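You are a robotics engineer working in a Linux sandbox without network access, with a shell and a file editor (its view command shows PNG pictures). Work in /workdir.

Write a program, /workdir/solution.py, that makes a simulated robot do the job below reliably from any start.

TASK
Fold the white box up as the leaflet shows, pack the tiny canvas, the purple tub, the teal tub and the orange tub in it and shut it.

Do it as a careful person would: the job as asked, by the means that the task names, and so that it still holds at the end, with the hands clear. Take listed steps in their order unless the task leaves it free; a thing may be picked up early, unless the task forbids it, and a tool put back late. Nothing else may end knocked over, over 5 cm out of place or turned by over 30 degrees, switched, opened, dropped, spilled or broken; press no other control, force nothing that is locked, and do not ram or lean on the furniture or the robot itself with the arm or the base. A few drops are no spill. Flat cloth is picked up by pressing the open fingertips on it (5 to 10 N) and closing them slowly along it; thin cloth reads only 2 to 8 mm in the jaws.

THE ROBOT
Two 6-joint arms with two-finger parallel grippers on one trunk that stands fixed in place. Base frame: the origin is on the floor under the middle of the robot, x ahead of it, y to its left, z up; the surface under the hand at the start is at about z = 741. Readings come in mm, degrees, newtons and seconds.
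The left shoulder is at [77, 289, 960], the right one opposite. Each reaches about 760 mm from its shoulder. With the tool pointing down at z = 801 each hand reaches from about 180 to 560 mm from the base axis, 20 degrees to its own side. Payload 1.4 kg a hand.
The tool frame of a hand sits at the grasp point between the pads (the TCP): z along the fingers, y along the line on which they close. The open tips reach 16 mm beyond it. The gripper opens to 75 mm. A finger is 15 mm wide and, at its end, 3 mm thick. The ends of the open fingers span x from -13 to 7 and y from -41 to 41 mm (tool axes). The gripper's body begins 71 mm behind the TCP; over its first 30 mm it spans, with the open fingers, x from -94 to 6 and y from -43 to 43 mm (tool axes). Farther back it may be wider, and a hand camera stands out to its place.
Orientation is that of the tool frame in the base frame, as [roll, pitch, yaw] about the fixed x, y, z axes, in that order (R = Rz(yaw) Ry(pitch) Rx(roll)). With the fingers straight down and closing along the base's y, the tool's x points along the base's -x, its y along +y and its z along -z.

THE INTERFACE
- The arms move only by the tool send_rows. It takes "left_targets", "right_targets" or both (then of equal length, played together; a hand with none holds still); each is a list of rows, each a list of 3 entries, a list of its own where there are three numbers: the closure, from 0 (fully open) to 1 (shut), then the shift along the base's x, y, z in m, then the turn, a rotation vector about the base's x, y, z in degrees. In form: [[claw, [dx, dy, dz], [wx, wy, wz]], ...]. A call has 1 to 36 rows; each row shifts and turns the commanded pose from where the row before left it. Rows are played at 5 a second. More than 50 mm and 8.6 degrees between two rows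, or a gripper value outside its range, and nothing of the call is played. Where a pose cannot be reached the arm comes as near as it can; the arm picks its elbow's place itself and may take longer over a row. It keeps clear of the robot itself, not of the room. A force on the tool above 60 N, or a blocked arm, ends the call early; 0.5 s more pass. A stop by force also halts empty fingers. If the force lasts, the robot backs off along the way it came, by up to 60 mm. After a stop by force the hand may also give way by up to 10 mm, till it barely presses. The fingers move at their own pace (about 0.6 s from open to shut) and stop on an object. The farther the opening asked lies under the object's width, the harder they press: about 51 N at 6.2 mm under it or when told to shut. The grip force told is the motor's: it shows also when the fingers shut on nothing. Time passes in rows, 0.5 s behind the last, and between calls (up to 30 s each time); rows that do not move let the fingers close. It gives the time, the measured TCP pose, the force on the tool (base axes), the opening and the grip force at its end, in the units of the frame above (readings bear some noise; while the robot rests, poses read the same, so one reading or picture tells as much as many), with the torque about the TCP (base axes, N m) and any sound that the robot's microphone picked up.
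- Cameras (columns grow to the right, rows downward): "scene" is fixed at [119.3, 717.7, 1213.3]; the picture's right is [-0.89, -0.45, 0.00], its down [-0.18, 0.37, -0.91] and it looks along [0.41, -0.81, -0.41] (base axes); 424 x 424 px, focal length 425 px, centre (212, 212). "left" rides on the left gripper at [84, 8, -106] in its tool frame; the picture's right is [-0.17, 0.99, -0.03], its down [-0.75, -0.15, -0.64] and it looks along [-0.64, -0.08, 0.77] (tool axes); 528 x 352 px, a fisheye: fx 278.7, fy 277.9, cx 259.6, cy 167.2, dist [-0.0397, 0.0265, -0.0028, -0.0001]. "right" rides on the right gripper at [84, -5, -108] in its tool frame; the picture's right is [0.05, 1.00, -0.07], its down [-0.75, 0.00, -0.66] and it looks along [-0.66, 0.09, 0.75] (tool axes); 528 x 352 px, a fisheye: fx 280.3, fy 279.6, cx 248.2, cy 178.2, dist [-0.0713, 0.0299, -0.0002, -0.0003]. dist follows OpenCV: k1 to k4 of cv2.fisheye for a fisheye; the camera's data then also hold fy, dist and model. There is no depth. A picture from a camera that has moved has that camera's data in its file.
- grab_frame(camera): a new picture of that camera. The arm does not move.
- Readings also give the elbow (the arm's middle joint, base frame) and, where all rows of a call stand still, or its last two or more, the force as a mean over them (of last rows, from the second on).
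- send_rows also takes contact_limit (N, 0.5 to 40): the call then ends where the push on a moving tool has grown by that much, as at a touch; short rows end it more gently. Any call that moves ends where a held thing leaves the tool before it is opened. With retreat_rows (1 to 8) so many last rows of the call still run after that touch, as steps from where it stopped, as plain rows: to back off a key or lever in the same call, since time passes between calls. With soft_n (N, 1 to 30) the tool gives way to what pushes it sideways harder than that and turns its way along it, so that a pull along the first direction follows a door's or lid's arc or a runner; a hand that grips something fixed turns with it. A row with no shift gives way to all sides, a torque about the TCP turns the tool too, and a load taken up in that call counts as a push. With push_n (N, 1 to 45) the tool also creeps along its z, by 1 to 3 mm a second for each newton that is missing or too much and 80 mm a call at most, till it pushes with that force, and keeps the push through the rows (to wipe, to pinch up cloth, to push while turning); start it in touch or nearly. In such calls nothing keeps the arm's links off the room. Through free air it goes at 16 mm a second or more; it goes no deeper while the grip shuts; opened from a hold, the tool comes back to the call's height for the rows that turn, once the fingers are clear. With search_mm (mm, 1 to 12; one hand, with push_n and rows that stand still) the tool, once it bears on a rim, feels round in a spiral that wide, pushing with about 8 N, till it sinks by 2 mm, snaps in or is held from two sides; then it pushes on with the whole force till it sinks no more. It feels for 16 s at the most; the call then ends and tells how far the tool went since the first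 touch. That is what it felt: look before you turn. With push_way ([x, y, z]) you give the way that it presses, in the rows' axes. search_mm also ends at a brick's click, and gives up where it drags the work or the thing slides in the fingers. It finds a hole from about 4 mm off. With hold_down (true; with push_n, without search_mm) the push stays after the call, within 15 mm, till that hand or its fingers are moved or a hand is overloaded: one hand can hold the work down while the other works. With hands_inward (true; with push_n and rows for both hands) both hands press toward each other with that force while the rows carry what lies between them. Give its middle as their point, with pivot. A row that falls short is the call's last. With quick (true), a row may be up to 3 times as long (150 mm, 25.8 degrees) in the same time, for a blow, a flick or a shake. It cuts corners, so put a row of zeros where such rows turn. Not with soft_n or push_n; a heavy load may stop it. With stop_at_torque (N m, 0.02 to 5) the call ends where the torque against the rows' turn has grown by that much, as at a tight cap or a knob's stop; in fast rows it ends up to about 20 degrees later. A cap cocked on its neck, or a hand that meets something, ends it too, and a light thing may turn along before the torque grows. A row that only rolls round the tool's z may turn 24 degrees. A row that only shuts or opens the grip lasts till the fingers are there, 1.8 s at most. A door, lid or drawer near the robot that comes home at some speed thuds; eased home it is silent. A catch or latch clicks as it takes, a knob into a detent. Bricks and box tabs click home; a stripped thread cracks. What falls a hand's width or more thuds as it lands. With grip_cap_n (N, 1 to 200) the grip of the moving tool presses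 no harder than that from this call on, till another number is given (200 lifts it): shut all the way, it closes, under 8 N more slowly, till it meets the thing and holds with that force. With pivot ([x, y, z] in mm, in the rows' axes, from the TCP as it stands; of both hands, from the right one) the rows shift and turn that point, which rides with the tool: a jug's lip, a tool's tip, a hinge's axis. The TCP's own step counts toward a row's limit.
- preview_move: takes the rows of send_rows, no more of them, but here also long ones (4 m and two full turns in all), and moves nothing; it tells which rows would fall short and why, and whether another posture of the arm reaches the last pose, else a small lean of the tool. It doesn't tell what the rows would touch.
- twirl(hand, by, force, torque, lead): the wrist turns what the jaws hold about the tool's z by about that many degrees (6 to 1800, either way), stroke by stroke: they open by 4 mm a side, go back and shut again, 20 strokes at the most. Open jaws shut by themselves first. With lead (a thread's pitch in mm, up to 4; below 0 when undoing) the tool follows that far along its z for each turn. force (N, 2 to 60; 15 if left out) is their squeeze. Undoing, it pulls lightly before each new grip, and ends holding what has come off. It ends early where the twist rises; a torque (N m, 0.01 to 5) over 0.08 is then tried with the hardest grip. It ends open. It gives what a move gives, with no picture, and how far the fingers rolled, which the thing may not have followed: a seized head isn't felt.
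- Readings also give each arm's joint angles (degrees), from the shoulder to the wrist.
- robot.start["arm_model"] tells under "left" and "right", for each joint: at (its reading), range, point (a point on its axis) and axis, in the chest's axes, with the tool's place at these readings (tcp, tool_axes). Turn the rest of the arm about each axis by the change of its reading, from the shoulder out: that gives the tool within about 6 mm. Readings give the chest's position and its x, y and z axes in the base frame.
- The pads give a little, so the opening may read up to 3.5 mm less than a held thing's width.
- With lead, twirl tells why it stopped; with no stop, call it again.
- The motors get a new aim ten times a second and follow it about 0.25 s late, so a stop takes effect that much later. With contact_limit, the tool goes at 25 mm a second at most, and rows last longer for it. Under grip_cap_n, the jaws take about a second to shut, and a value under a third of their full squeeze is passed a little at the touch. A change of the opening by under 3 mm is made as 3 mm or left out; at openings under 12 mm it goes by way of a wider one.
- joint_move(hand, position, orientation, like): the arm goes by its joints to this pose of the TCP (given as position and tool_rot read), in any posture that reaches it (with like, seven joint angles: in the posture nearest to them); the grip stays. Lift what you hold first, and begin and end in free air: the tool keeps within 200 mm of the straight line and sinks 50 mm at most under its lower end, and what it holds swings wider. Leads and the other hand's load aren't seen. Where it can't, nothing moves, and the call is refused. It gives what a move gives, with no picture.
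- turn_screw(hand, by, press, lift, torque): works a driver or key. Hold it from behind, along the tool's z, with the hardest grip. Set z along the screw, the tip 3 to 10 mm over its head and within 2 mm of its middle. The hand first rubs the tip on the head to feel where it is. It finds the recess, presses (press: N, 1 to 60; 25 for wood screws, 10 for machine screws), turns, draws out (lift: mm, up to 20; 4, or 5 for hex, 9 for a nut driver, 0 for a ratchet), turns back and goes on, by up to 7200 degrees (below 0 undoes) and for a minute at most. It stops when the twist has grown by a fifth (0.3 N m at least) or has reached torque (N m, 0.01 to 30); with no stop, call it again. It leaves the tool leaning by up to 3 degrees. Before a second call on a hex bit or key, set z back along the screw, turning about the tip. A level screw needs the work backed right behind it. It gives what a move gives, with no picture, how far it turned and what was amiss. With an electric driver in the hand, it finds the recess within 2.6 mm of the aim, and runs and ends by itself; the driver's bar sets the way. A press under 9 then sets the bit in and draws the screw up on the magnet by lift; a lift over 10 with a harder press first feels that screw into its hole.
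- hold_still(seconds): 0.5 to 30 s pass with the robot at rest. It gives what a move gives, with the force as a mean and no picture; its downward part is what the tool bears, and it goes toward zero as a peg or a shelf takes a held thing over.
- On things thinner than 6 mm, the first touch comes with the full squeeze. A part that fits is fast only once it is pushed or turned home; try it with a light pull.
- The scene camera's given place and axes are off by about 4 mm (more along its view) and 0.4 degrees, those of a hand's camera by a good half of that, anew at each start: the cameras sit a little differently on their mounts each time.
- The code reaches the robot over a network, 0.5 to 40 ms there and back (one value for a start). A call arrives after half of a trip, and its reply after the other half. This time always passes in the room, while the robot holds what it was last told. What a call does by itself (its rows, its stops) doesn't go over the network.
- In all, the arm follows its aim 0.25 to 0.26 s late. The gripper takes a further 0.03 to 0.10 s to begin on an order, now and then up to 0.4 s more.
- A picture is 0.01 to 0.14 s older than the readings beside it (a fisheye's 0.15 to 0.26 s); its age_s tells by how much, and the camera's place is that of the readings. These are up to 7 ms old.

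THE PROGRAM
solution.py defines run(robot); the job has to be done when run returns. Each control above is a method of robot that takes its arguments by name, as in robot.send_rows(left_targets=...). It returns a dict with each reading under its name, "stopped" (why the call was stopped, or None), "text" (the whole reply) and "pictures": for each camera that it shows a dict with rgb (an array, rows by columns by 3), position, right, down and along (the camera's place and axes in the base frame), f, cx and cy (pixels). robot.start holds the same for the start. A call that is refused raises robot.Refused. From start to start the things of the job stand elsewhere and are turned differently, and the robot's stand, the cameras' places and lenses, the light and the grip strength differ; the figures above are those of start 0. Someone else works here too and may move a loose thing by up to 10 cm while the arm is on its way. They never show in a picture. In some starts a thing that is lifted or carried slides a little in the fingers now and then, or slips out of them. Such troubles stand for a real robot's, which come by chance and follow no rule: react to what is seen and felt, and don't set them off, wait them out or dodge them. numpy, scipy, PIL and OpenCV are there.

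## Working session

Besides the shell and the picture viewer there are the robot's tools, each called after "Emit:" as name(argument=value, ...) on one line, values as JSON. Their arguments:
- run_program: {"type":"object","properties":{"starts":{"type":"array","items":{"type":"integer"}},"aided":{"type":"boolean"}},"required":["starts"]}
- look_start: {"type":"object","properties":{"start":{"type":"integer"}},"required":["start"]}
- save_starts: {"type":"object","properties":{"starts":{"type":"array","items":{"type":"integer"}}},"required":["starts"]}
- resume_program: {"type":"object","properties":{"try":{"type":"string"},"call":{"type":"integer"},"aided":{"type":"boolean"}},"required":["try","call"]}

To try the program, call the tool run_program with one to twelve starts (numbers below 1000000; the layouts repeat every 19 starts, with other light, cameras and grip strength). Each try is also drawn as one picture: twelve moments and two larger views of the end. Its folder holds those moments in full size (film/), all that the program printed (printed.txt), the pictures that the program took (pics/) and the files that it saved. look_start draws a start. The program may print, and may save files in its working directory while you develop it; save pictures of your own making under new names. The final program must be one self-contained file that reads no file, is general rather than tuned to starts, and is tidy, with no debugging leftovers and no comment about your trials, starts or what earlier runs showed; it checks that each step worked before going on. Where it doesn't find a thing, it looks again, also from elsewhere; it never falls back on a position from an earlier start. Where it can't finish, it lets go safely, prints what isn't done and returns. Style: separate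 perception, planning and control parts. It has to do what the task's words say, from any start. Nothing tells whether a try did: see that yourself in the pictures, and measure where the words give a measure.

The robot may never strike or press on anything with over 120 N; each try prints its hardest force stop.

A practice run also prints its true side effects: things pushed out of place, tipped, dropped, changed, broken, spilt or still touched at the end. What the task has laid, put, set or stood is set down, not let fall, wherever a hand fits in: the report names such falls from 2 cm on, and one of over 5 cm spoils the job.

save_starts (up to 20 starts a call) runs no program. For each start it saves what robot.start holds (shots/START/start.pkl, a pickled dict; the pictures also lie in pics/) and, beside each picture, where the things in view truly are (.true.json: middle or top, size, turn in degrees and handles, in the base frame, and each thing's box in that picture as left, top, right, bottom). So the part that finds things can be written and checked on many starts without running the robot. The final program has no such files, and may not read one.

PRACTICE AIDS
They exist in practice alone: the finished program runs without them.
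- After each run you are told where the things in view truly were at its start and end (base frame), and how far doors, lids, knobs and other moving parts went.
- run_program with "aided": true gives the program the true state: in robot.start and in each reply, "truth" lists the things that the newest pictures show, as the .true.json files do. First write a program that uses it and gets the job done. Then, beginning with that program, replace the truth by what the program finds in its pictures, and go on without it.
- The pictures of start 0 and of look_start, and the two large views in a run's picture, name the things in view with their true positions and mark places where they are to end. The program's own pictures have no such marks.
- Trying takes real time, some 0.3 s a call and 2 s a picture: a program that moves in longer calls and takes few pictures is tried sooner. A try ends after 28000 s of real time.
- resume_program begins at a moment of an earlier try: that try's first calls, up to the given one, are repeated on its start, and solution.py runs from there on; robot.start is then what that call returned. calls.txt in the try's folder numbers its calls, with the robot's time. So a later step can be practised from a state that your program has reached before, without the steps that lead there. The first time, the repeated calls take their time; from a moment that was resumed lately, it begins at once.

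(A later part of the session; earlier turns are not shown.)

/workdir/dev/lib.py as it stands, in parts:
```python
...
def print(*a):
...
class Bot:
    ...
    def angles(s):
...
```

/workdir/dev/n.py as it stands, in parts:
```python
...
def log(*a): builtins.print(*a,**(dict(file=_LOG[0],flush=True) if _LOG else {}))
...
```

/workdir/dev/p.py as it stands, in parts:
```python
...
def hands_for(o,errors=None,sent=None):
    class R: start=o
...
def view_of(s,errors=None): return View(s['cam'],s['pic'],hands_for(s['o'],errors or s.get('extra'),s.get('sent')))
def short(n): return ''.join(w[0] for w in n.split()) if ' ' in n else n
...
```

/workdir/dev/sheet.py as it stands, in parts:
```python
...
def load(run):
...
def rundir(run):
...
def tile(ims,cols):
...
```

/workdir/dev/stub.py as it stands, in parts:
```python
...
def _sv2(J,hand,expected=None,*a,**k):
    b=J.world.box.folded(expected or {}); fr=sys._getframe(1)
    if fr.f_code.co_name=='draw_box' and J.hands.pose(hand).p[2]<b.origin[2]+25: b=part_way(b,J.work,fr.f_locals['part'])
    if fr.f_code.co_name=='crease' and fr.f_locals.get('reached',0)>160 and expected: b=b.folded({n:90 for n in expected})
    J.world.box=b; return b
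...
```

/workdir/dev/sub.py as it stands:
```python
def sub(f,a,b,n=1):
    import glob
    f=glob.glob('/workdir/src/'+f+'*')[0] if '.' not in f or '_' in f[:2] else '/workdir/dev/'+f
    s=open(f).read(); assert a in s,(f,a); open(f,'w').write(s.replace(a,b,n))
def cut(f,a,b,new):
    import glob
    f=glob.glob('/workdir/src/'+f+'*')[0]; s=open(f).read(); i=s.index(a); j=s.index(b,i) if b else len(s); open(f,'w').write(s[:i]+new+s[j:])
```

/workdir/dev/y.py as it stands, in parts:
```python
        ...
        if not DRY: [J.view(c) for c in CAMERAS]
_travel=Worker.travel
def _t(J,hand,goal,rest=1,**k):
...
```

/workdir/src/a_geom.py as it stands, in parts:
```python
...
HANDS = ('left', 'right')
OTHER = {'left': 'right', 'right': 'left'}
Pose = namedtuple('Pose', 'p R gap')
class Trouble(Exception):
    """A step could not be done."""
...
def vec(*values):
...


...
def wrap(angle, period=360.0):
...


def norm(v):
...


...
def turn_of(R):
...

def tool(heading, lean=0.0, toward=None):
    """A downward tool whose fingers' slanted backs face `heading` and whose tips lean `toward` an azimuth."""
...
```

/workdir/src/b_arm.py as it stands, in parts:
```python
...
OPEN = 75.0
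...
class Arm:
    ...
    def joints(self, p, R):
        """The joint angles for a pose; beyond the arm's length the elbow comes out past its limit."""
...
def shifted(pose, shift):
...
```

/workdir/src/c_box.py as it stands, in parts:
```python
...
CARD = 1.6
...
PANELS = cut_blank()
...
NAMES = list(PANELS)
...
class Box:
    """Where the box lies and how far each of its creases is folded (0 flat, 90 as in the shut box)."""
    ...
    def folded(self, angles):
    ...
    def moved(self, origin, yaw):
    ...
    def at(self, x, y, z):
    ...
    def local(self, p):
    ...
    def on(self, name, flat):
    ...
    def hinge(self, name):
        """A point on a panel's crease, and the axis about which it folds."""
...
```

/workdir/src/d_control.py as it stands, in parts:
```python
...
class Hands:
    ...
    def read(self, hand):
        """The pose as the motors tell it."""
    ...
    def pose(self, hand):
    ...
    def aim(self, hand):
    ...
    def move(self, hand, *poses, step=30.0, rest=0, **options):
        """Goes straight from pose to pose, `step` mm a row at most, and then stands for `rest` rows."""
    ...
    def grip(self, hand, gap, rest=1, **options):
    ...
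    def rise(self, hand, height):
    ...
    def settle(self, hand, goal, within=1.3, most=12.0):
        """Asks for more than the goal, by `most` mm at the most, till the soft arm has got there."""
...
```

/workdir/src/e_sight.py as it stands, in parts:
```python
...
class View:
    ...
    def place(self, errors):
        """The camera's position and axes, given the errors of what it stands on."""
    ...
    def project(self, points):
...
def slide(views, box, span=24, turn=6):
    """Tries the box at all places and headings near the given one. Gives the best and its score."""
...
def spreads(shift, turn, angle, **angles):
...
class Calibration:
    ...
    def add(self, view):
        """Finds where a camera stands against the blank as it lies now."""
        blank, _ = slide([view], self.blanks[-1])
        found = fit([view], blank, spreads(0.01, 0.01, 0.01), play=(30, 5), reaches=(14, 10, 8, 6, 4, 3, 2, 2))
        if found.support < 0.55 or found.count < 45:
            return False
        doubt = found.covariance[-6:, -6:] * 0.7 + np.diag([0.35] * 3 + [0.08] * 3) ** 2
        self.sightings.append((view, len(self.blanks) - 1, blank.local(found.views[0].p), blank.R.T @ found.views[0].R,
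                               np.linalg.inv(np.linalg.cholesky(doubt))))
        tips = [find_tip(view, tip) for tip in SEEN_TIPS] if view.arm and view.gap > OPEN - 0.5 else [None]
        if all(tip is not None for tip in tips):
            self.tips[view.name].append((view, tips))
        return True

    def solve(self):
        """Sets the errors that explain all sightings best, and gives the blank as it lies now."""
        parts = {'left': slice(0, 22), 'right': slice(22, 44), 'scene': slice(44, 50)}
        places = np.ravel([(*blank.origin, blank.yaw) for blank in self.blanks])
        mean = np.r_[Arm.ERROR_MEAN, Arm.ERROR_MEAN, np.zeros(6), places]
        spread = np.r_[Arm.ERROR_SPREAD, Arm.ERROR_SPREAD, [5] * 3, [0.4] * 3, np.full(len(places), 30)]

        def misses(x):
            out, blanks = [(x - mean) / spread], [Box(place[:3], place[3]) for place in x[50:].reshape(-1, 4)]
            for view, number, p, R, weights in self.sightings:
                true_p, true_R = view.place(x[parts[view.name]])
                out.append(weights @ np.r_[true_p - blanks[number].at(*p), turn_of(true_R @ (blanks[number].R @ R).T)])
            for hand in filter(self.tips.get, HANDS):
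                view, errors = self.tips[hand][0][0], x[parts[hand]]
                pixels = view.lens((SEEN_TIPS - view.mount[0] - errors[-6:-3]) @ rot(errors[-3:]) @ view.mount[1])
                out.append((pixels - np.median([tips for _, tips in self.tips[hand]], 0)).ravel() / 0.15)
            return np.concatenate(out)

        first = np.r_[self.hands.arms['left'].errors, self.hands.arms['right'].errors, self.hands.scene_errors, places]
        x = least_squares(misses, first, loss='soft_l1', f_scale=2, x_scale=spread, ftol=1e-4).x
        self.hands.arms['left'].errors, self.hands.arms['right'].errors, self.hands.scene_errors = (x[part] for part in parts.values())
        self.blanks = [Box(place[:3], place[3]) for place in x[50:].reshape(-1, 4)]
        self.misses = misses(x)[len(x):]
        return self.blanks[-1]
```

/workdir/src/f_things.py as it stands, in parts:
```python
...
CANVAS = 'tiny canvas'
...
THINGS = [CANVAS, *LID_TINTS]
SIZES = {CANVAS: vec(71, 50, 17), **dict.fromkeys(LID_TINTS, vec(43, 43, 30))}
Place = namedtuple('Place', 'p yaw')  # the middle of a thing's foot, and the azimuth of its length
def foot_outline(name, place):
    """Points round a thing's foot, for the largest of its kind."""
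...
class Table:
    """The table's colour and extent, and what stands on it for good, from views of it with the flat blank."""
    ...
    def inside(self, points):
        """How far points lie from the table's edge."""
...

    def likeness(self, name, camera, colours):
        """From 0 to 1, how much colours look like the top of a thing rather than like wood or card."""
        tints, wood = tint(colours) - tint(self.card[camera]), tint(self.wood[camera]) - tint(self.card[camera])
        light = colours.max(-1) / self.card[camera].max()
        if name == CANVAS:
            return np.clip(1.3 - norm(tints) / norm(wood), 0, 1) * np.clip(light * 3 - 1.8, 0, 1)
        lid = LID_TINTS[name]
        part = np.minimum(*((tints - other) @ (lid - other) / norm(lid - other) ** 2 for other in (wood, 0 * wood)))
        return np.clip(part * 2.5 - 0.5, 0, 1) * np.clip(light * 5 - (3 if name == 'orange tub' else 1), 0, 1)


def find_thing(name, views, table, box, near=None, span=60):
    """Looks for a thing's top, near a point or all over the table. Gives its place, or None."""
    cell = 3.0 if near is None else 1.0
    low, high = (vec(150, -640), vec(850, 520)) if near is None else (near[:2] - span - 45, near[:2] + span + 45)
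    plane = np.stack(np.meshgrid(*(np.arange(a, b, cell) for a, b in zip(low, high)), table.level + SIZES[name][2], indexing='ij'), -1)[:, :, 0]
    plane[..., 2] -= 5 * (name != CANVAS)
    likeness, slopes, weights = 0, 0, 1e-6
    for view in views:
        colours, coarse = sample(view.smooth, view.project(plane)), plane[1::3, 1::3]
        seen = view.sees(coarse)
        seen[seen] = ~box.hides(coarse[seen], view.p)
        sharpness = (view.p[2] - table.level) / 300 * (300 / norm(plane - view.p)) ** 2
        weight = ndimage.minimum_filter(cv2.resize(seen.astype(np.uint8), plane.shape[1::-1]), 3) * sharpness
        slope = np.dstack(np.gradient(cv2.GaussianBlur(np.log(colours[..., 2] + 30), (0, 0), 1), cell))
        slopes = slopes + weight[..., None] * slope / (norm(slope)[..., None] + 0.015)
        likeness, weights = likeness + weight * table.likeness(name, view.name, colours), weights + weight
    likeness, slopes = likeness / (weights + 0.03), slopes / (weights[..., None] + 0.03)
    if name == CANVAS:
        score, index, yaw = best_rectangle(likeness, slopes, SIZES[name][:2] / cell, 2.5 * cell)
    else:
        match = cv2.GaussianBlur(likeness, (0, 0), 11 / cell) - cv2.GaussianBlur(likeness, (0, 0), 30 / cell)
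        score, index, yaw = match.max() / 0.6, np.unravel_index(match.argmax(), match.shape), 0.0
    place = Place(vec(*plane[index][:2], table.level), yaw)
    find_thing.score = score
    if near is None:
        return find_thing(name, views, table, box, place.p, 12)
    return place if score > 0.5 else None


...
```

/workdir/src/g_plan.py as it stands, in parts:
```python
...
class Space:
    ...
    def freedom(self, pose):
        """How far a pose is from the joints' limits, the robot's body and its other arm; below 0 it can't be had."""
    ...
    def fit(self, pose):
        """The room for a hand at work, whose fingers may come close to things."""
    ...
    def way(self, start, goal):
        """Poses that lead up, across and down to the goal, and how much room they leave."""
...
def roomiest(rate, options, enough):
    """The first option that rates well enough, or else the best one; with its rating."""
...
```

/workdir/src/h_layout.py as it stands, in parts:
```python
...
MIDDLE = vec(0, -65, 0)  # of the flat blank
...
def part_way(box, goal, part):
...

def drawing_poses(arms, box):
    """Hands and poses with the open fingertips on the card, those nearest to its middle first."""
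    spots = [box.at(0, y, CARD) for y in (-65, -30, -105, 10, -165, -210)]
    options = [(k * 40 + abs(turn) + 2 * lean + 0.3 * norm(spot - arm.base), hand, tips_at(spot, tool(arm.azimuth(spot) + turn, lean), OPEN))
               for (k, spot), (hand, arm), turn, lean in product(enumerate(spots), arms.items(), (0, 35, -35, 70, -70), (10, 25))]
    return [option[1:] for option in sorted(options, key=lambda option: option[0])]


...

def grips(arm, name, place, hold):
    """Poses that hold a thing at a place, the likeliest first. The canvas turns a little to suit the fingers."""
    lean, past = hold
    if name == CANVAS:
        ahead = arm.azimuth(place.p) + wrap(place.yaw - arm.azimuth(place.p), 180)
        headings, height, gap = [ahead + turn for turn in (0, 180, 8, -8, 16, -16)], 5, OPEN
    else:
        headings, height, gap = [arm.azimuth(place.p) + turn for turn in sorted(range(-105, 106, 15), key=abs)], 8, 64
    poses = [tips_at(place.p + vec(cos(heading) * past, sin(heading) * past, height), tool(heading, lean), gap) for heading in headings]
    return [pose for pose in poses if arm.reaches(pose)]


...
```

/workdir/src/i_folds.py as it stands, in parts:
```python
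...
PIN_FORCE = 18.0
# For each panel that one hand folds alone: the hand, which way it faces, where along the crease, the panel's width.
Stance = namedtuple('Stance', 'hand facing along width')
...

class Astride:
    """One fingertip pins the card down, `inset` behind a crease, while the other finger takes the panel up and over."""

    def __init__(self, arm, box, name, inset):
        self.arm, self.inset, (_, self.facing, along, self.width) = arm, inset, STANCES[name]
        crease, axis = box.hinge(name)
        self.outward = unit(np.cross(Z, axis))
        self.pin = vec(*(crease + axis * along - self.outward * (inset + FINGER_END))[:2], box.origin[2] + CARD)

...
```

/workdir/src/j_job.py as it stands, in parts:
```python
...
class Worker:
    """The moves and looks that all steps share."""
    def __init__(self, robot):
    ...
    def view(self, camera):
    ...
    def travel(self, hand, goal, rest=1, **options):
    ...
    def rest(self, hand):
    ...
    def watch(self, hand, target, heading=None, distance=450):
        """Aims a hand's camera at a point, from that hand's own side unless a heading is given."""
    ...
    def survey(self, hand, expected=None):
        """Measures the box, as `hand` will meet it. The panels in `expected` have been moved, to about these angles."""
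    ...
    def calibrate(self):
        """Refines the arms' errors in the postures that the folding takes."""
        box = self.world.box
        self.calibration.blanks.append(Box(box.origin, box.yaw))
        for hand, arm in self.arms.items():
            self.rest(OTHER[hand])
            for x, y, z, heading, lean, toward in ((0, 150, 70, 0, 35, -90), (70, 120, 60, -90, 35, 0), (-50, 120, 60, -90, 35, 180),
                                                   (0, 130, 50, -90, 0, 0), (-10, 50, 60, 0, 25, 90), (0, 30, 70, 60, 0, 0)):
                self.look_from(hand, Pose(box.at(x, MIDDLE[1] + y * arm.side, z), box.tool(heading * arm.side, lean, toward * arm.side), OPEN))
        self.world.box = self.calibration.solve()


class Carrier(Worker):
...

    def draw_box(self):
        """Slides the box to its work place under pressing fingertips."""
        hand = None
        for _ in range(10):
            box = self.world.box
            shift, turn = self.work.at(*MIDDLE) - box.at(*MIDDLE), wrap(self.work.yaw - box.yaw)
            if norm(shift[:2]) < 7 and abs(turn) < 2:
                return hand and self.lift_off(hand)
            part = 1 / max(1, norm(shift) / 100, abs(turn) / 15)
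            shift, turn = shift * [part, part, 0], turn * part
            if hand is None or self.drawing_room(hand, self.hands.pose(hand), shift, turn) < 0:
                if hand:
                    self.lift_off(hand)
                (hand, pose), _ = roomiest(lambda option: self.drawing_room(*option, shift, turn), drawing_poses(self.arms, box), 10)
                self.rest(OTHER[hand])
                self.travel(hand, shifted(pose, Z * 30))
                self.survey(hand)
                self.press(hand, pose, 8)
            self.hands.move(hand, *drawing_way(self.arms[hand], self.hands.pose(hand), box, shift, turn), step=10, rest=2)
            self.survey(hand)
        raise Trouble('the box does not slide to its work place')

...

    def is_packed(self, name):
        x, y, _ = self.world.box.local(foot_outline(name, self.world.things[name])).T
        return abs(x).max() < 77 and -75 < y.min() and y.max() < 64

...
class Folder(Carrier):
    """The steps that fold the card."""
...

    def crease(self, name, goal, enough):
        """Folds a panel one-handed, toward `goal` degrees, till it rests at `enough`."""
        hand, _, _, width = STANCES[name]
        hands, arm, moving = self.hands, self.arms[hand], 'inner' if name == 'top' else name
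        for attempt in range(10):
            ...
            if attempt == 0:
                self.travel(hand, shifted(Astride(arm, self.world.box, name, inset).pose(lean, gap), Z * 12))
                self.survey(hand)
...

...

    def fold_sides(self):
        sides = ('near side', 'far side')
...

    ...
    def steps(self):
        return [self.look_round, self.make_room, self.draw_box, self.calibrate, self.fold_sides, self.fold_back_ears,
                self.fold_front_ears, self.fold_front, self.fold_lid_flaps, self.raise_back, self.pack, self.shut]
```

```bash
cd /workdir/dev && python3 - <<'E'
from sub import *
sub('f',"""        light = colours.max(-1) / self.card[camera].max()
        if name == CANVAS:
            return np.clip(1.3 - norm(tints) / norm(wood), 0, 1) * np.clip(light * 3 - 1.8, 0, 1)
""","""        light = colours.max(-1) / (cv2.blur(colours.max(-1), (int(100 / cell),) * 2) + 10)
        lit = np.clip((light - (0.6 if name in (CANVAS, 'orange tub') else 0.2)) * 5, 0, 1)
        if name == CANVAS:
            return np.clip(1.3 - norm(tints) / norm(wood), 0, 1) * lit
""")
sub('f',"np.clip(light * 5 - (3 if name == 'orange tub' else 1), 0, 1)","lit")
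sub('f',"def likeness(self, name, camera, colours)","def likeness(self, name, camera, colours, cell)")
sub('f',"table.likeness(name, view.name, colours)","table.likeness(name, view.name, colours, cell)")
cut('h',"def drawing_poses","def grips(",'''def drawings(box, goal):
    """Ways to take a side wall by its upper edge and draw the box toward a goal: hand, wall, poses, the box then."""
    walls = [name for name in ('near side', 'far side') if box.angles[name] > 50]
    for part, lean, y, wall, hand, heading in product((1, 0.6, 0.3), (0, 20), (-20, -50, 30), walls, HANDS, (-90, 90)):
        def holding(box, gap):
            return Pose(box.on(wall, (PANELS[wall].outward[0] * 136, y, CARD / 2)), box.tool(heading, lean), gap)

        boxes = [part_way(box, goal, part * share) for share in np.linspace(0, 1, 5)]
        upright = [box.folded({wall: 89}) for box in boxes]
        yield hand, wall, [holding(box, 50), holding(upright[0], 20), *(holding(box, 0) for box in upright)], boxes[-1]


''')
cut('i',"# For each panel that one","class Astride",'''# A panel that one hand folds alone, that hand, which way it faces along the crease, and where on the crease.
Stance = namedtuple('Stance', 'name hand facing along')
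STANCES = {stance[0]: Stance(*stance) for stance in (
    ('far side', 'left', -90, -20), ('near side', 'left', 90, 20), ('top', 'left', -90, -35),
    ('far wing', 'right', 90, 16), ('near wing', 'right', -90, -16), ('flap', 'right', 90, 0))}
WIDTHS = {'far side': 52.0, 'near side': 52.0, 'top': 54.3, 'far wing': 45.3, 'near wing': 45.3, 'flap': 45.2}


''')
sub('i',"""    def __init__(self, arm, box, name, inset):
        self.arm, self.inset, (_, self.facing, along, self.width) = arm, inset, STANCES[name]
        crease, axis = box.hinge(name)""","""    def __init__(self, arm, box, stance, inset):
        self.arm, self.inset, self.facing, self.width = arm, inset, stance.facing, WIDTHS[stance.name]
        crease, axis = box.hinge(stance.name)""")
sub('i',"axis * along","axis * stance.along")
sub('j',"""    def crease(self, name, goal, enough):""","""    def crease(self, stance, goal, enough):""")
sub('j',"hand, _, _, width = STANCES[name]","name, hand, width = stance.name, stance.hand, WIDTHS[stance.name]")
sub('j',"self.world.box, name, inset)","self.world.box, stance, inset)",2)
s=open('../src/j_job.py').read()
import re
s=re.sub(r"self\.crease\((name|'[a-z ]+'),",r"self.crease(STANCES[\1],",s); open('../src/j_job.py','w').write(s)
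cut('j',"    def draw_box","    def is_packed",'''    def is_placed(self, within=12):
        box = self.world.box
        return norm(box.at(*MIDDLE) - self.work.at(*MIDDLE)) + 3 * abs(wrap(box.yaw - self.work.yaw)) < within

    def draw_box(self):
        """Draws the box to its work place by a side wall."""
        hands = self.hands
        for _ in range(5):
            if self.is_placed():
                return
            spaces = {hand: self.space(hand, alone=True) for hand in HANDS}
            (hand, wall, poses, drawn), _ = roomiest(lambda way: min(spaces[way[0]].freedom(shifted(pose, Z * z)) for pose in way[2] for z in (0, 35)),
                                                     drawings(self.world.box, self.work), 8)
            self.rest(OTHER[hand])
            self.travel(hand, shifted(poses[0], Z * 30))
            hands.move(hand, *poses[:3], step=12, rest=2, grip_cap_n=200)
            hands.move(hand, *(shifted(pose, Z * 2) for pose in poses[2:]), step=15, rest=1)
            hands.settle(hand, shifted(poses[-1], Z * 2), within=2)
            hands.grip(hand, 50)
            hands.rise(hand, 35)
            hands.grip(hand, OPEN)
            self.world.box = drawn
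            self.watch(OTHER[hand], drawn.origin)
            self.survey(hand, {wall: drawn.angles[wall]})
        raise Trouble('the box could not be drawn to its work place')

''')
sub('j',"    def fold_sides(self):",'''    def fold_first_side(self):
        """Folds up whichever side wall is easiest to get at where the blank lies, as a handle."""
        box = self.world.box
        spaces = {hand: self.space(hand, alone=True) for hand in HANDS}

        def room(stance):
            space = spaces[stance.hand]
            prying, stroking = (Astride(space.arm, box, stance, inset) for inset in (0, 25))
            poses = [prying.pose(0, 56), shifted(stroking.pose(0, OPEN), Z * 70), stroking.pose(54, 55, PIN_FORCE)]
            return min(self.world.table.inside(prying.pin) - 30, *map(space.fit, poses))

        stances = [Stance(*stance, 0) for stance in product(('near side', 'far side'), HANDS, (90, -90))]
        begun = [stance for stance in stances if box.angles[stance.name] > 8]
        stance = max(begun or stances, key=lambda stance: min(room(stance), 40) - 0.1 * abs(norm(box.hinge(stance.name)[0] - self.arms[stance.hand].base) - 420))
        self.rest(stance.hand)
        self.watch(OTHER[stance.hand], box.hinge(stance.name)[0])
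        self.crease(stance, 145, 60)

    def fold_sides(self):''')
sub('j',"self.make_room, self.draw_box,","self.make_room, self.fold_first_side, self.draw_box,")
sub('j',"self.calibration.blanks.append(Box(box.origin, box.yaw))","self.calibration.blanks.append(box)")
sub('j',"""((0, 150, 70, 0, 35, -90), (70, 120, 60, -90, 35, 0), (-50, 120, 60, -90, 35, 180),
                                                   (0, 130, 50, -90, 0, 0), (-10, 50, 60, 0, 25, 90), (0, 30, 70, 60, 0, 0))""","""((0, 150, 70, 0, 35, -90), (40, 120, 85, -90, 35, 0), (-50, 140, 85, -90, 28, 180),
                                                   (0, 130, 50, -90, 0, 0), (-10, 70, 75, 0, 20, 90), (0, 30, 70, 60, 0, 0))""")
sub('e',"found = fit([view], blank, spreads(0.01, 0.01, 0.01), play","found = fit([view], blank, spreads(0.01, 0.01, 0.01, **{name: 2 for name in NAMES if blank.angles[name] > 8}), play")
sub('e',"self.blanks = [Box(place[:3], place[3]) for place in x[50:].reshape(-1, 4)]","self.blanks = [blank.moved(place[:3], place[3]) for blank, place in zip(self.blanks, x[50:].reshape(-1, 4))]")
sub('stub.py',"    if fr.f_code.co_name=='draw_box'","    if 0 and fr.f_code.co_name=='draw_box'")
sub('y.py',"_travel=Worker.travel","""_cr=Folder.crease
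def _cr2(J,st,*a): log('  *',short(st.name),st.hand[0],st.facing); _cr(J,st,*a)
Folder.crease=_cr2
_travel=Worker.travel""")
E
./dr | sed -E 's/\| (tiny|purp|teal|oran)[^|]*//g; s/\| \* (top|nw|fw|flap)[^|]*//g'
cat > m6.py <<'E'
from p import *
import zlib,base64
def state(run,name):
    D=pickle.loads(zlib.decompress(base64.b64decode(open(rundir(run)+f'/state_{name}.txt').read().split()[1]))); t=Table.__new__(Table); t.__dict__=D['table']; return D,t
def G(s):
    b,tb=Box(*s['gauge'][0]),Box(*s['gauge'][1]); g=lambda p:b.at(*tb.local(vec(*p))); return g,Box(g(s['box'][0]),s['box'][1]+b.yaw-tb.yaw,s['box'][2])
if __name__=='__main__':
  for run in sys.argv[1:]:
    D,t=state(run,'make_room'); o=run
    for k,s in enumerate(load(run)):
        if s['tag'].endswith('locate'):
            v=view_of(s); g,b=G(s); tip=v.p+v.R[:,2]*170
            n=min([n for n in THINGS if n in s['T']],key=lambda n:norm(g(s['T'][n]['centre'])-tip)); p=g(s['T'][n]['centre']); P=find_thing(n,[v],t,b,p+[5,5,0],35)
            o+=f" | {k} {n[:2]} {find_thing.score:.2f} "+(','.join('%.0f'%x for x in (P.p-p)[:2]) if P else '-')
    print(o)
E
python3 m6.py 56:5 56:7 56:9
```

```text
0 | calls | 50 | work 395,65,741 box 419,14,741 | * fs l 90 | from 340,380,911 joint,other,body,obst 40,453,140,99 33,453,168,99 26,452,189,99 19,452,206,99 | to 533,18,770 joint,other,body,obst -3,130,122,78 -3,122,131,99 -3,109,139,99 -5,91,148,99 | ERR #50 k0 Trouble('there is no free way for the left hand') fold_first_side:1588 _cr2:1864 crease:1535 _t:1868 travel:1294
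call 55 arm gap 91 body 0 [304.2  87.1 750.3] [ 349.2 -154.4  947.5] ['_cr2', 'crease', 'move']
call 56 arm gap 89 body 2 [365.8  91.5 774.2] [ 349.2 -154.4  947.5] ['_cr2', 'crease', 'move']
call 59 arm gap 89 body -13 [292.1  84.9 744.2] [ 349.2 -154.4  947.5] ['_cr2', 'crease', 'move']
call 60 arm gap 87 body -11 [358.2  91.  774.3] [ 349.2 -154.4  947.5] ['_cr2', 'crease', 'move']
1 | calls | 335 | work 370,65,750 box 263,86,750 | * fs l -90 | * ns l 90 | * fs l -90 | END #335 t0 real 19
2 | calls | 323 | work 385,65,749 box 409,265,749 | * fs l 90 | * ns l 90 | * fs l -90 | END #323 t0 real 13
4 | calls | 335 | work 370,65,741 box 393,187,741 | * ns l 90 | * ns l 90 | * fs l -90 | END #335 t0 real 16
5 | calls | 328 | work 370,65,733 box 395,99,733 | * fs l -90 | * ns l 90 | * fs l -90 | END #328 t0 real 13
call 46 arm gap 19 body -7 [326.2  45.2 940.6] [ 294.5 -164.6  742.6] ['_cr2', 'crease', 'move']
call 47 arm gap 20 body -6 [326.2  45.2 940.6] [ 339.5 -210.4  765.6] ['_cr2', 'crease', 'move']
call 50 arm gap 14 body -16 [326.2  45.2 940.6] [ 284.2 -155.7  735.5] ['_cr2', 'crease', 'move']
call 51 arm gap 14 body -16 [326.2  45.2 940.6] [ 333.4 -205.9  765.6] ['_cr2', 'crease', 'move']
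7 | calls | 328 | work 370,65,742 box 257,-149,742 | * fs r 90 | * ns l 90 | * fs l -90 | END #328 t0 real 13
9 | calls | 37 | work 395,65,745 box 419,12,745 | * fs r 90 | from 340,-380,915 joint,other,body,obst 39,458,144,99 32,457,172,99 25,457,191,99 18,457,208,99 | to 532,-8,774 joint,other,body,obst -3,125,111,98 -3,116,119,99 -3,113,128,99 -3,110,136,99 | ERR #37 k0 Trouble('there is no free way for the right hand') fold_first_side:1588 _cr2:1864 crease:1535 _t:1868 travel:1294
10 | calls | 348 | work 395,65,733 box 406,57,733 | * fs l 90 | * ns l 90 | * fs l -90 | END #348 t0 real 19
13 | calls | 338 | work 370,65,737 box 336,-132,737 | * fs r 90 | * ns l 90 | * fs l -90 | END #338 t0 real 21
15 | calls | 61 | work 395,65,743 box 472,23,743 | * fs l 90 | from 340,380,913 joint,other,body,obst 39,474,142,99 33,476,170,99 26,480,190,99 19,481,207,99 | to 586,13,772 joint,other,body,obst -3,104,124,99 -3,94,132,99 -3,83,139,99 -4,79,147,99 | ERR #61 k0 Trouble('there is no free way for the left hand') fold_first_side:1588 _cr2:1864 crease:1535 _t:1868 travel:1294
call 56 arm gap 94 body 0 [311.5 103.6 742.4] [ 358.4 -143.3  940.5] ['_cr2', 'crease', 'move']
call 57 arm gap 89 body 2 [375.1 101.3 767.1] [ 358.4 -143.3  940.5] ['_cr2', 'crease', 'move']
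call 60 arm gap 94 body -12 [299.8 102.3 736.6] [ 358.4 -143.3  940.5] ['_cr2', 'crease', 'move']
call 61 arm gap 88 body -11 [367.5 101.2 767.2] [ 358.4 -143.3  940.5] ['_cr2', 'crease', 'move']
16 | calls | 334 | work 365,65,743 box 272,103,743 | * fs l -90 | * ns l 90 | * fs l -90 | END #334 t0 real 19
17 | calls | 327 | work 370,65,737 box 394,122,737 | * fs l -90 | * ns l 90 | * fs l -90 | END #327 t0 real 11
56:5 | 14 or 0.99 6,-1 | 15 or 0.93 17,-5 | 16 ti 1.16 3,4 | 17 ti 1.25 3,0
56:7 | 14 pu 1.01 -1,0 | 18 pu 1.01 -2,1 | 22 pu 1.01 -2,2 | 26 pu 1.01 -2,2 | 30 pu 1.01 -1,2 | 31 pu 0.91 0,3 | 32 ti 1.28 -10,1 | 33 ti 1.28 -3,1 | 34 or 0.99 -1,1 | 35 or 1.01 -3,1 | 39 or 1.00 -3,1 | 43 or 1.01 -4,-1 | 47 or 0.99 -1,2 | 51 or 1.00 -2,0
56:9 | 14 te 0.97 -6,0 | 15 te 1.00 -1,0 | 16 ti 1.02 -5,-5 | 17 ti 0.80 -5,-2 | 18 pu 0.90 0,-1 | 19 pu 0.92 2,-2
```

```bash
cd /workdir/dev && cat > m7.py <<'E'
from m6 import *
ims=[]
for run,k,n in (('56:5',14,'orange tub'),('56:5',15,'orange tub'),('56:7',32,CANVAS),('56:9',14,'teal tub'),('56:9',16,CANVAS),('56:9',18,'purple tub')):
    s=load(run)[k]; v=view_of(s); g,b=G(s); t=s['T'][n]; H=hands_for(s['o'],s['extra'],s['sent']); print(run,k,v.joints[0],H.aim(v.name).p-H.pose(v.name).p,s['pic'].get('age_s'),s['extra'][v.name][:13])
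    im=v.rgb[:,:,::-1].copy(); P=Place(g([*t['centre'][:2],t['foot_top_z'][1]]),t['yaw'])
    for uv in v.project(P.p+(foot_outline(n,P)-P.p)*t['size'][0]/SIZES[n][0]/1.08): cv2.circle(im,tuple(np.round(uv).astype(int)),1,(0,255,0),-1)
    ims.append(im[::-1,::-1])
cv2.imwrite('/workdir/v/s.png',tile(ims,3))
E
python3 m7.py
```

```text
56:5 14 [ 4.4 58.8 54.9 63.7 91.7  4.2] [-1.2 -0.2  0. ] 0.182 [-0.   0.9 -0.1  2.4 -2.3 -4.5  6.   0.6 -2.6  0.1 -1.1  0.6  0.8]
56:5 15 [ 6.1 70.3 29.2 78.3 92.  -9.4] [-0.1 -0.7  0.8] 0.165 [-0.   0.9 -0.1  2.4 -2.3 -4.5  6.   0.6 -2.6  0.1 -1.1  0.6  0.8]
56:7 32 [ 9.4 60.1 52.3 74.  90.1 62.3] [-0.2 -1.7  0.4] 0.185 [  0.2   0.5   0.3  -6.7  -0.7  -3.  -15.   -2.6   2.9  -0.2  -0.6   0.5   1. ]
56:9 14 [18.6 52.1 69.8 19.9 90.6 -0.3] [ 1.4  1.2 -2.4] 0.182 [-0.6  1.6 -0.8  1.7 -1.   0.7  3.1  0.7 -2.9  0.2 -1.   0.6  0.9]
56:9 16 [ 17.7  61.1  59.   17.9  71.1 -19.9] [-0.1 -0.9 -0.7] 0.23 [ 0.   1.9 -0.7  0.1 -0.3  0.1 -2.3  0.5  0.2 -0.1 -1.3  0.4  0.9]
56:9 18 [  0.   65.1  54.4   9.9  76.8 -13. ] [-1.6 -0.4  0.2] 0.165 [-0.6  1.6 -0.8  1.7 -1.   0.7  3.1  0.7 -2.9  0.2 -1.   0.6  0.9]
```

View /workdir/v/s.png

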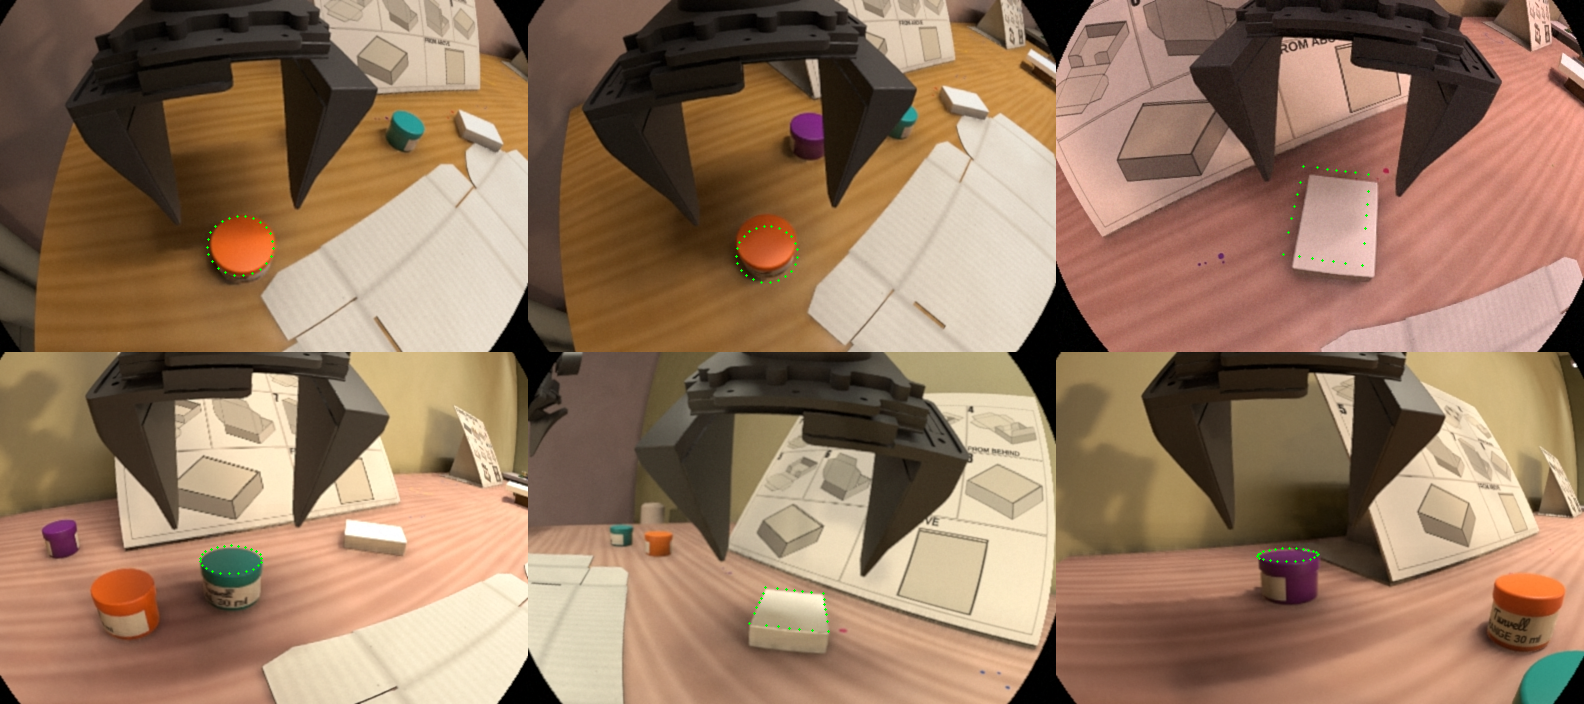

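```bash
cd /workdir/dev && cat > m8.py <<'E'
from m6 import *
for run,ks in (('56:5',range(16)),('56:7',list(range(14))+[32])):
  S=load(run); D,t=state(run,'make_room'); E={**D['errors'],'scene':D['scene']}; b=Box(*D['box'])
  for k in ks:
    s=S[k]; v=view_of(s,E); bb,_=slide([v],b); f=fit([v],bb,spreads(.01,.01,.01),play=(30,5),reaches=(14,10,8,6,4,3,2,2)); w=f.views[0]
    if v.name==('left' if run=='56:5' else 'right'): print(run,k,v.name,'%.2f %3.0f'%(f.support,f.count),b.at(*bb.local(w.p))-v.p,turn_of(b.R@bb.R.T@w.R@v.R.T),np.round(v.joints[0]))
S=load('56:5'); print([s['T']['orange tub'] for s in S[14:16]])
E
python3 m8.py
```

```text
56:5 2 left 0.81 158 [-1.3  0.  -1.1] [-0.  -0.2 -0.1] [26.  8. 91. 82. 90. 26.]
56:5 3 left 0.77 152 [ 0.8  3.9 -0. ] [-0.4  0.1 -0.2] [31. 18. 92. 55. 99. 34.]
56:5 5 left 0.82 149 [-1.  -0.5  0.1] [ 0.2 -0.4  0.1] [ 36.  19. 101.  63.  99. -49.]
56:5 7 left 0.77 182 [ 1.5  1.5 -1.7] [-0.3  0.4  0. ] [ 33.  24.  95.  58. 101. -92.]
56:5 9 left 0.77 123 [ 0.1 -0.1 -0.6] [-0.  -0.2 -0.3] [ 16.   7. 135.   1.  89.   1.]
56:5 11 left 0.80 150 [0.4 0.  1.1] [0.  0.3 0.2] [ -5.   7. 109.  48.  85. -20.]
56:5 14 left 0.86  95 [ 2.  -1.4  4.6] [0.8 1.2 0.4] [ 4. 59. 55. 64. 92.  4.]
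56:5 15 left 0.86 103 [ 0.4  1.6 -0.4] [0.2 2.8 0.6] [ 6. 70. 29. 78. 92. -9.]
56:7 1 right 0.83 124 [1.4 0.3 0.2] [0.  0.1 0. ] [13.  9. 92. 79. 90. 13.]
56:7 4 right 0.93 100 [-3.3  5.9  1.1] [-0.9 -0.4 -0.5] [29. 22. 87. 63. 97. 31.]
56:7 6 right 0.64 121 [0.4 0.8 0.7] [-0.2 -0.  -0.2] [ 34.  23.  96.  72.  98. -53.]
56:7 8 right 0.63 151 [ 1.1 -0.  -2.6] [0.1 0.4 0.1] [ 32.  27.  90.  67.  99. -96.]
56:7 10 right 0.95  81 [-2.2  1.2  2.4] [-0.4 -0.  -0.5] [ 14.   9. 131.  10.  87.  -2.]
56:7 12 right 0.85  87 [-0.7 -0.4 -0.5] [-0.  -0.1 -0. ] [ -6.  11. 104.  57.  84. -22.]
56:7 32 right 0.96  39 [10.2 -5.1 -9.3] [ 0.5 -0.2 -0.5] [ 9. 60. 52. 74. 90. 62.]
[{'name': 'orange tub', 'centre': [513.0, 269.0, 749.0], 'size': [43.0, 43.0, 32.0], 'yaw': -127.0, 'tilt': 0, 'foot_top_z': [733.0, 764.0]}, {'name': 'orange tub', 'centre': [538.0, 268.0, 749.0], 'size': [43.0, 43.0, 32.0], 'yaw': -142.0, 'tilt': 0, 'foot_top_z': [733.0, 764.0]}]
```

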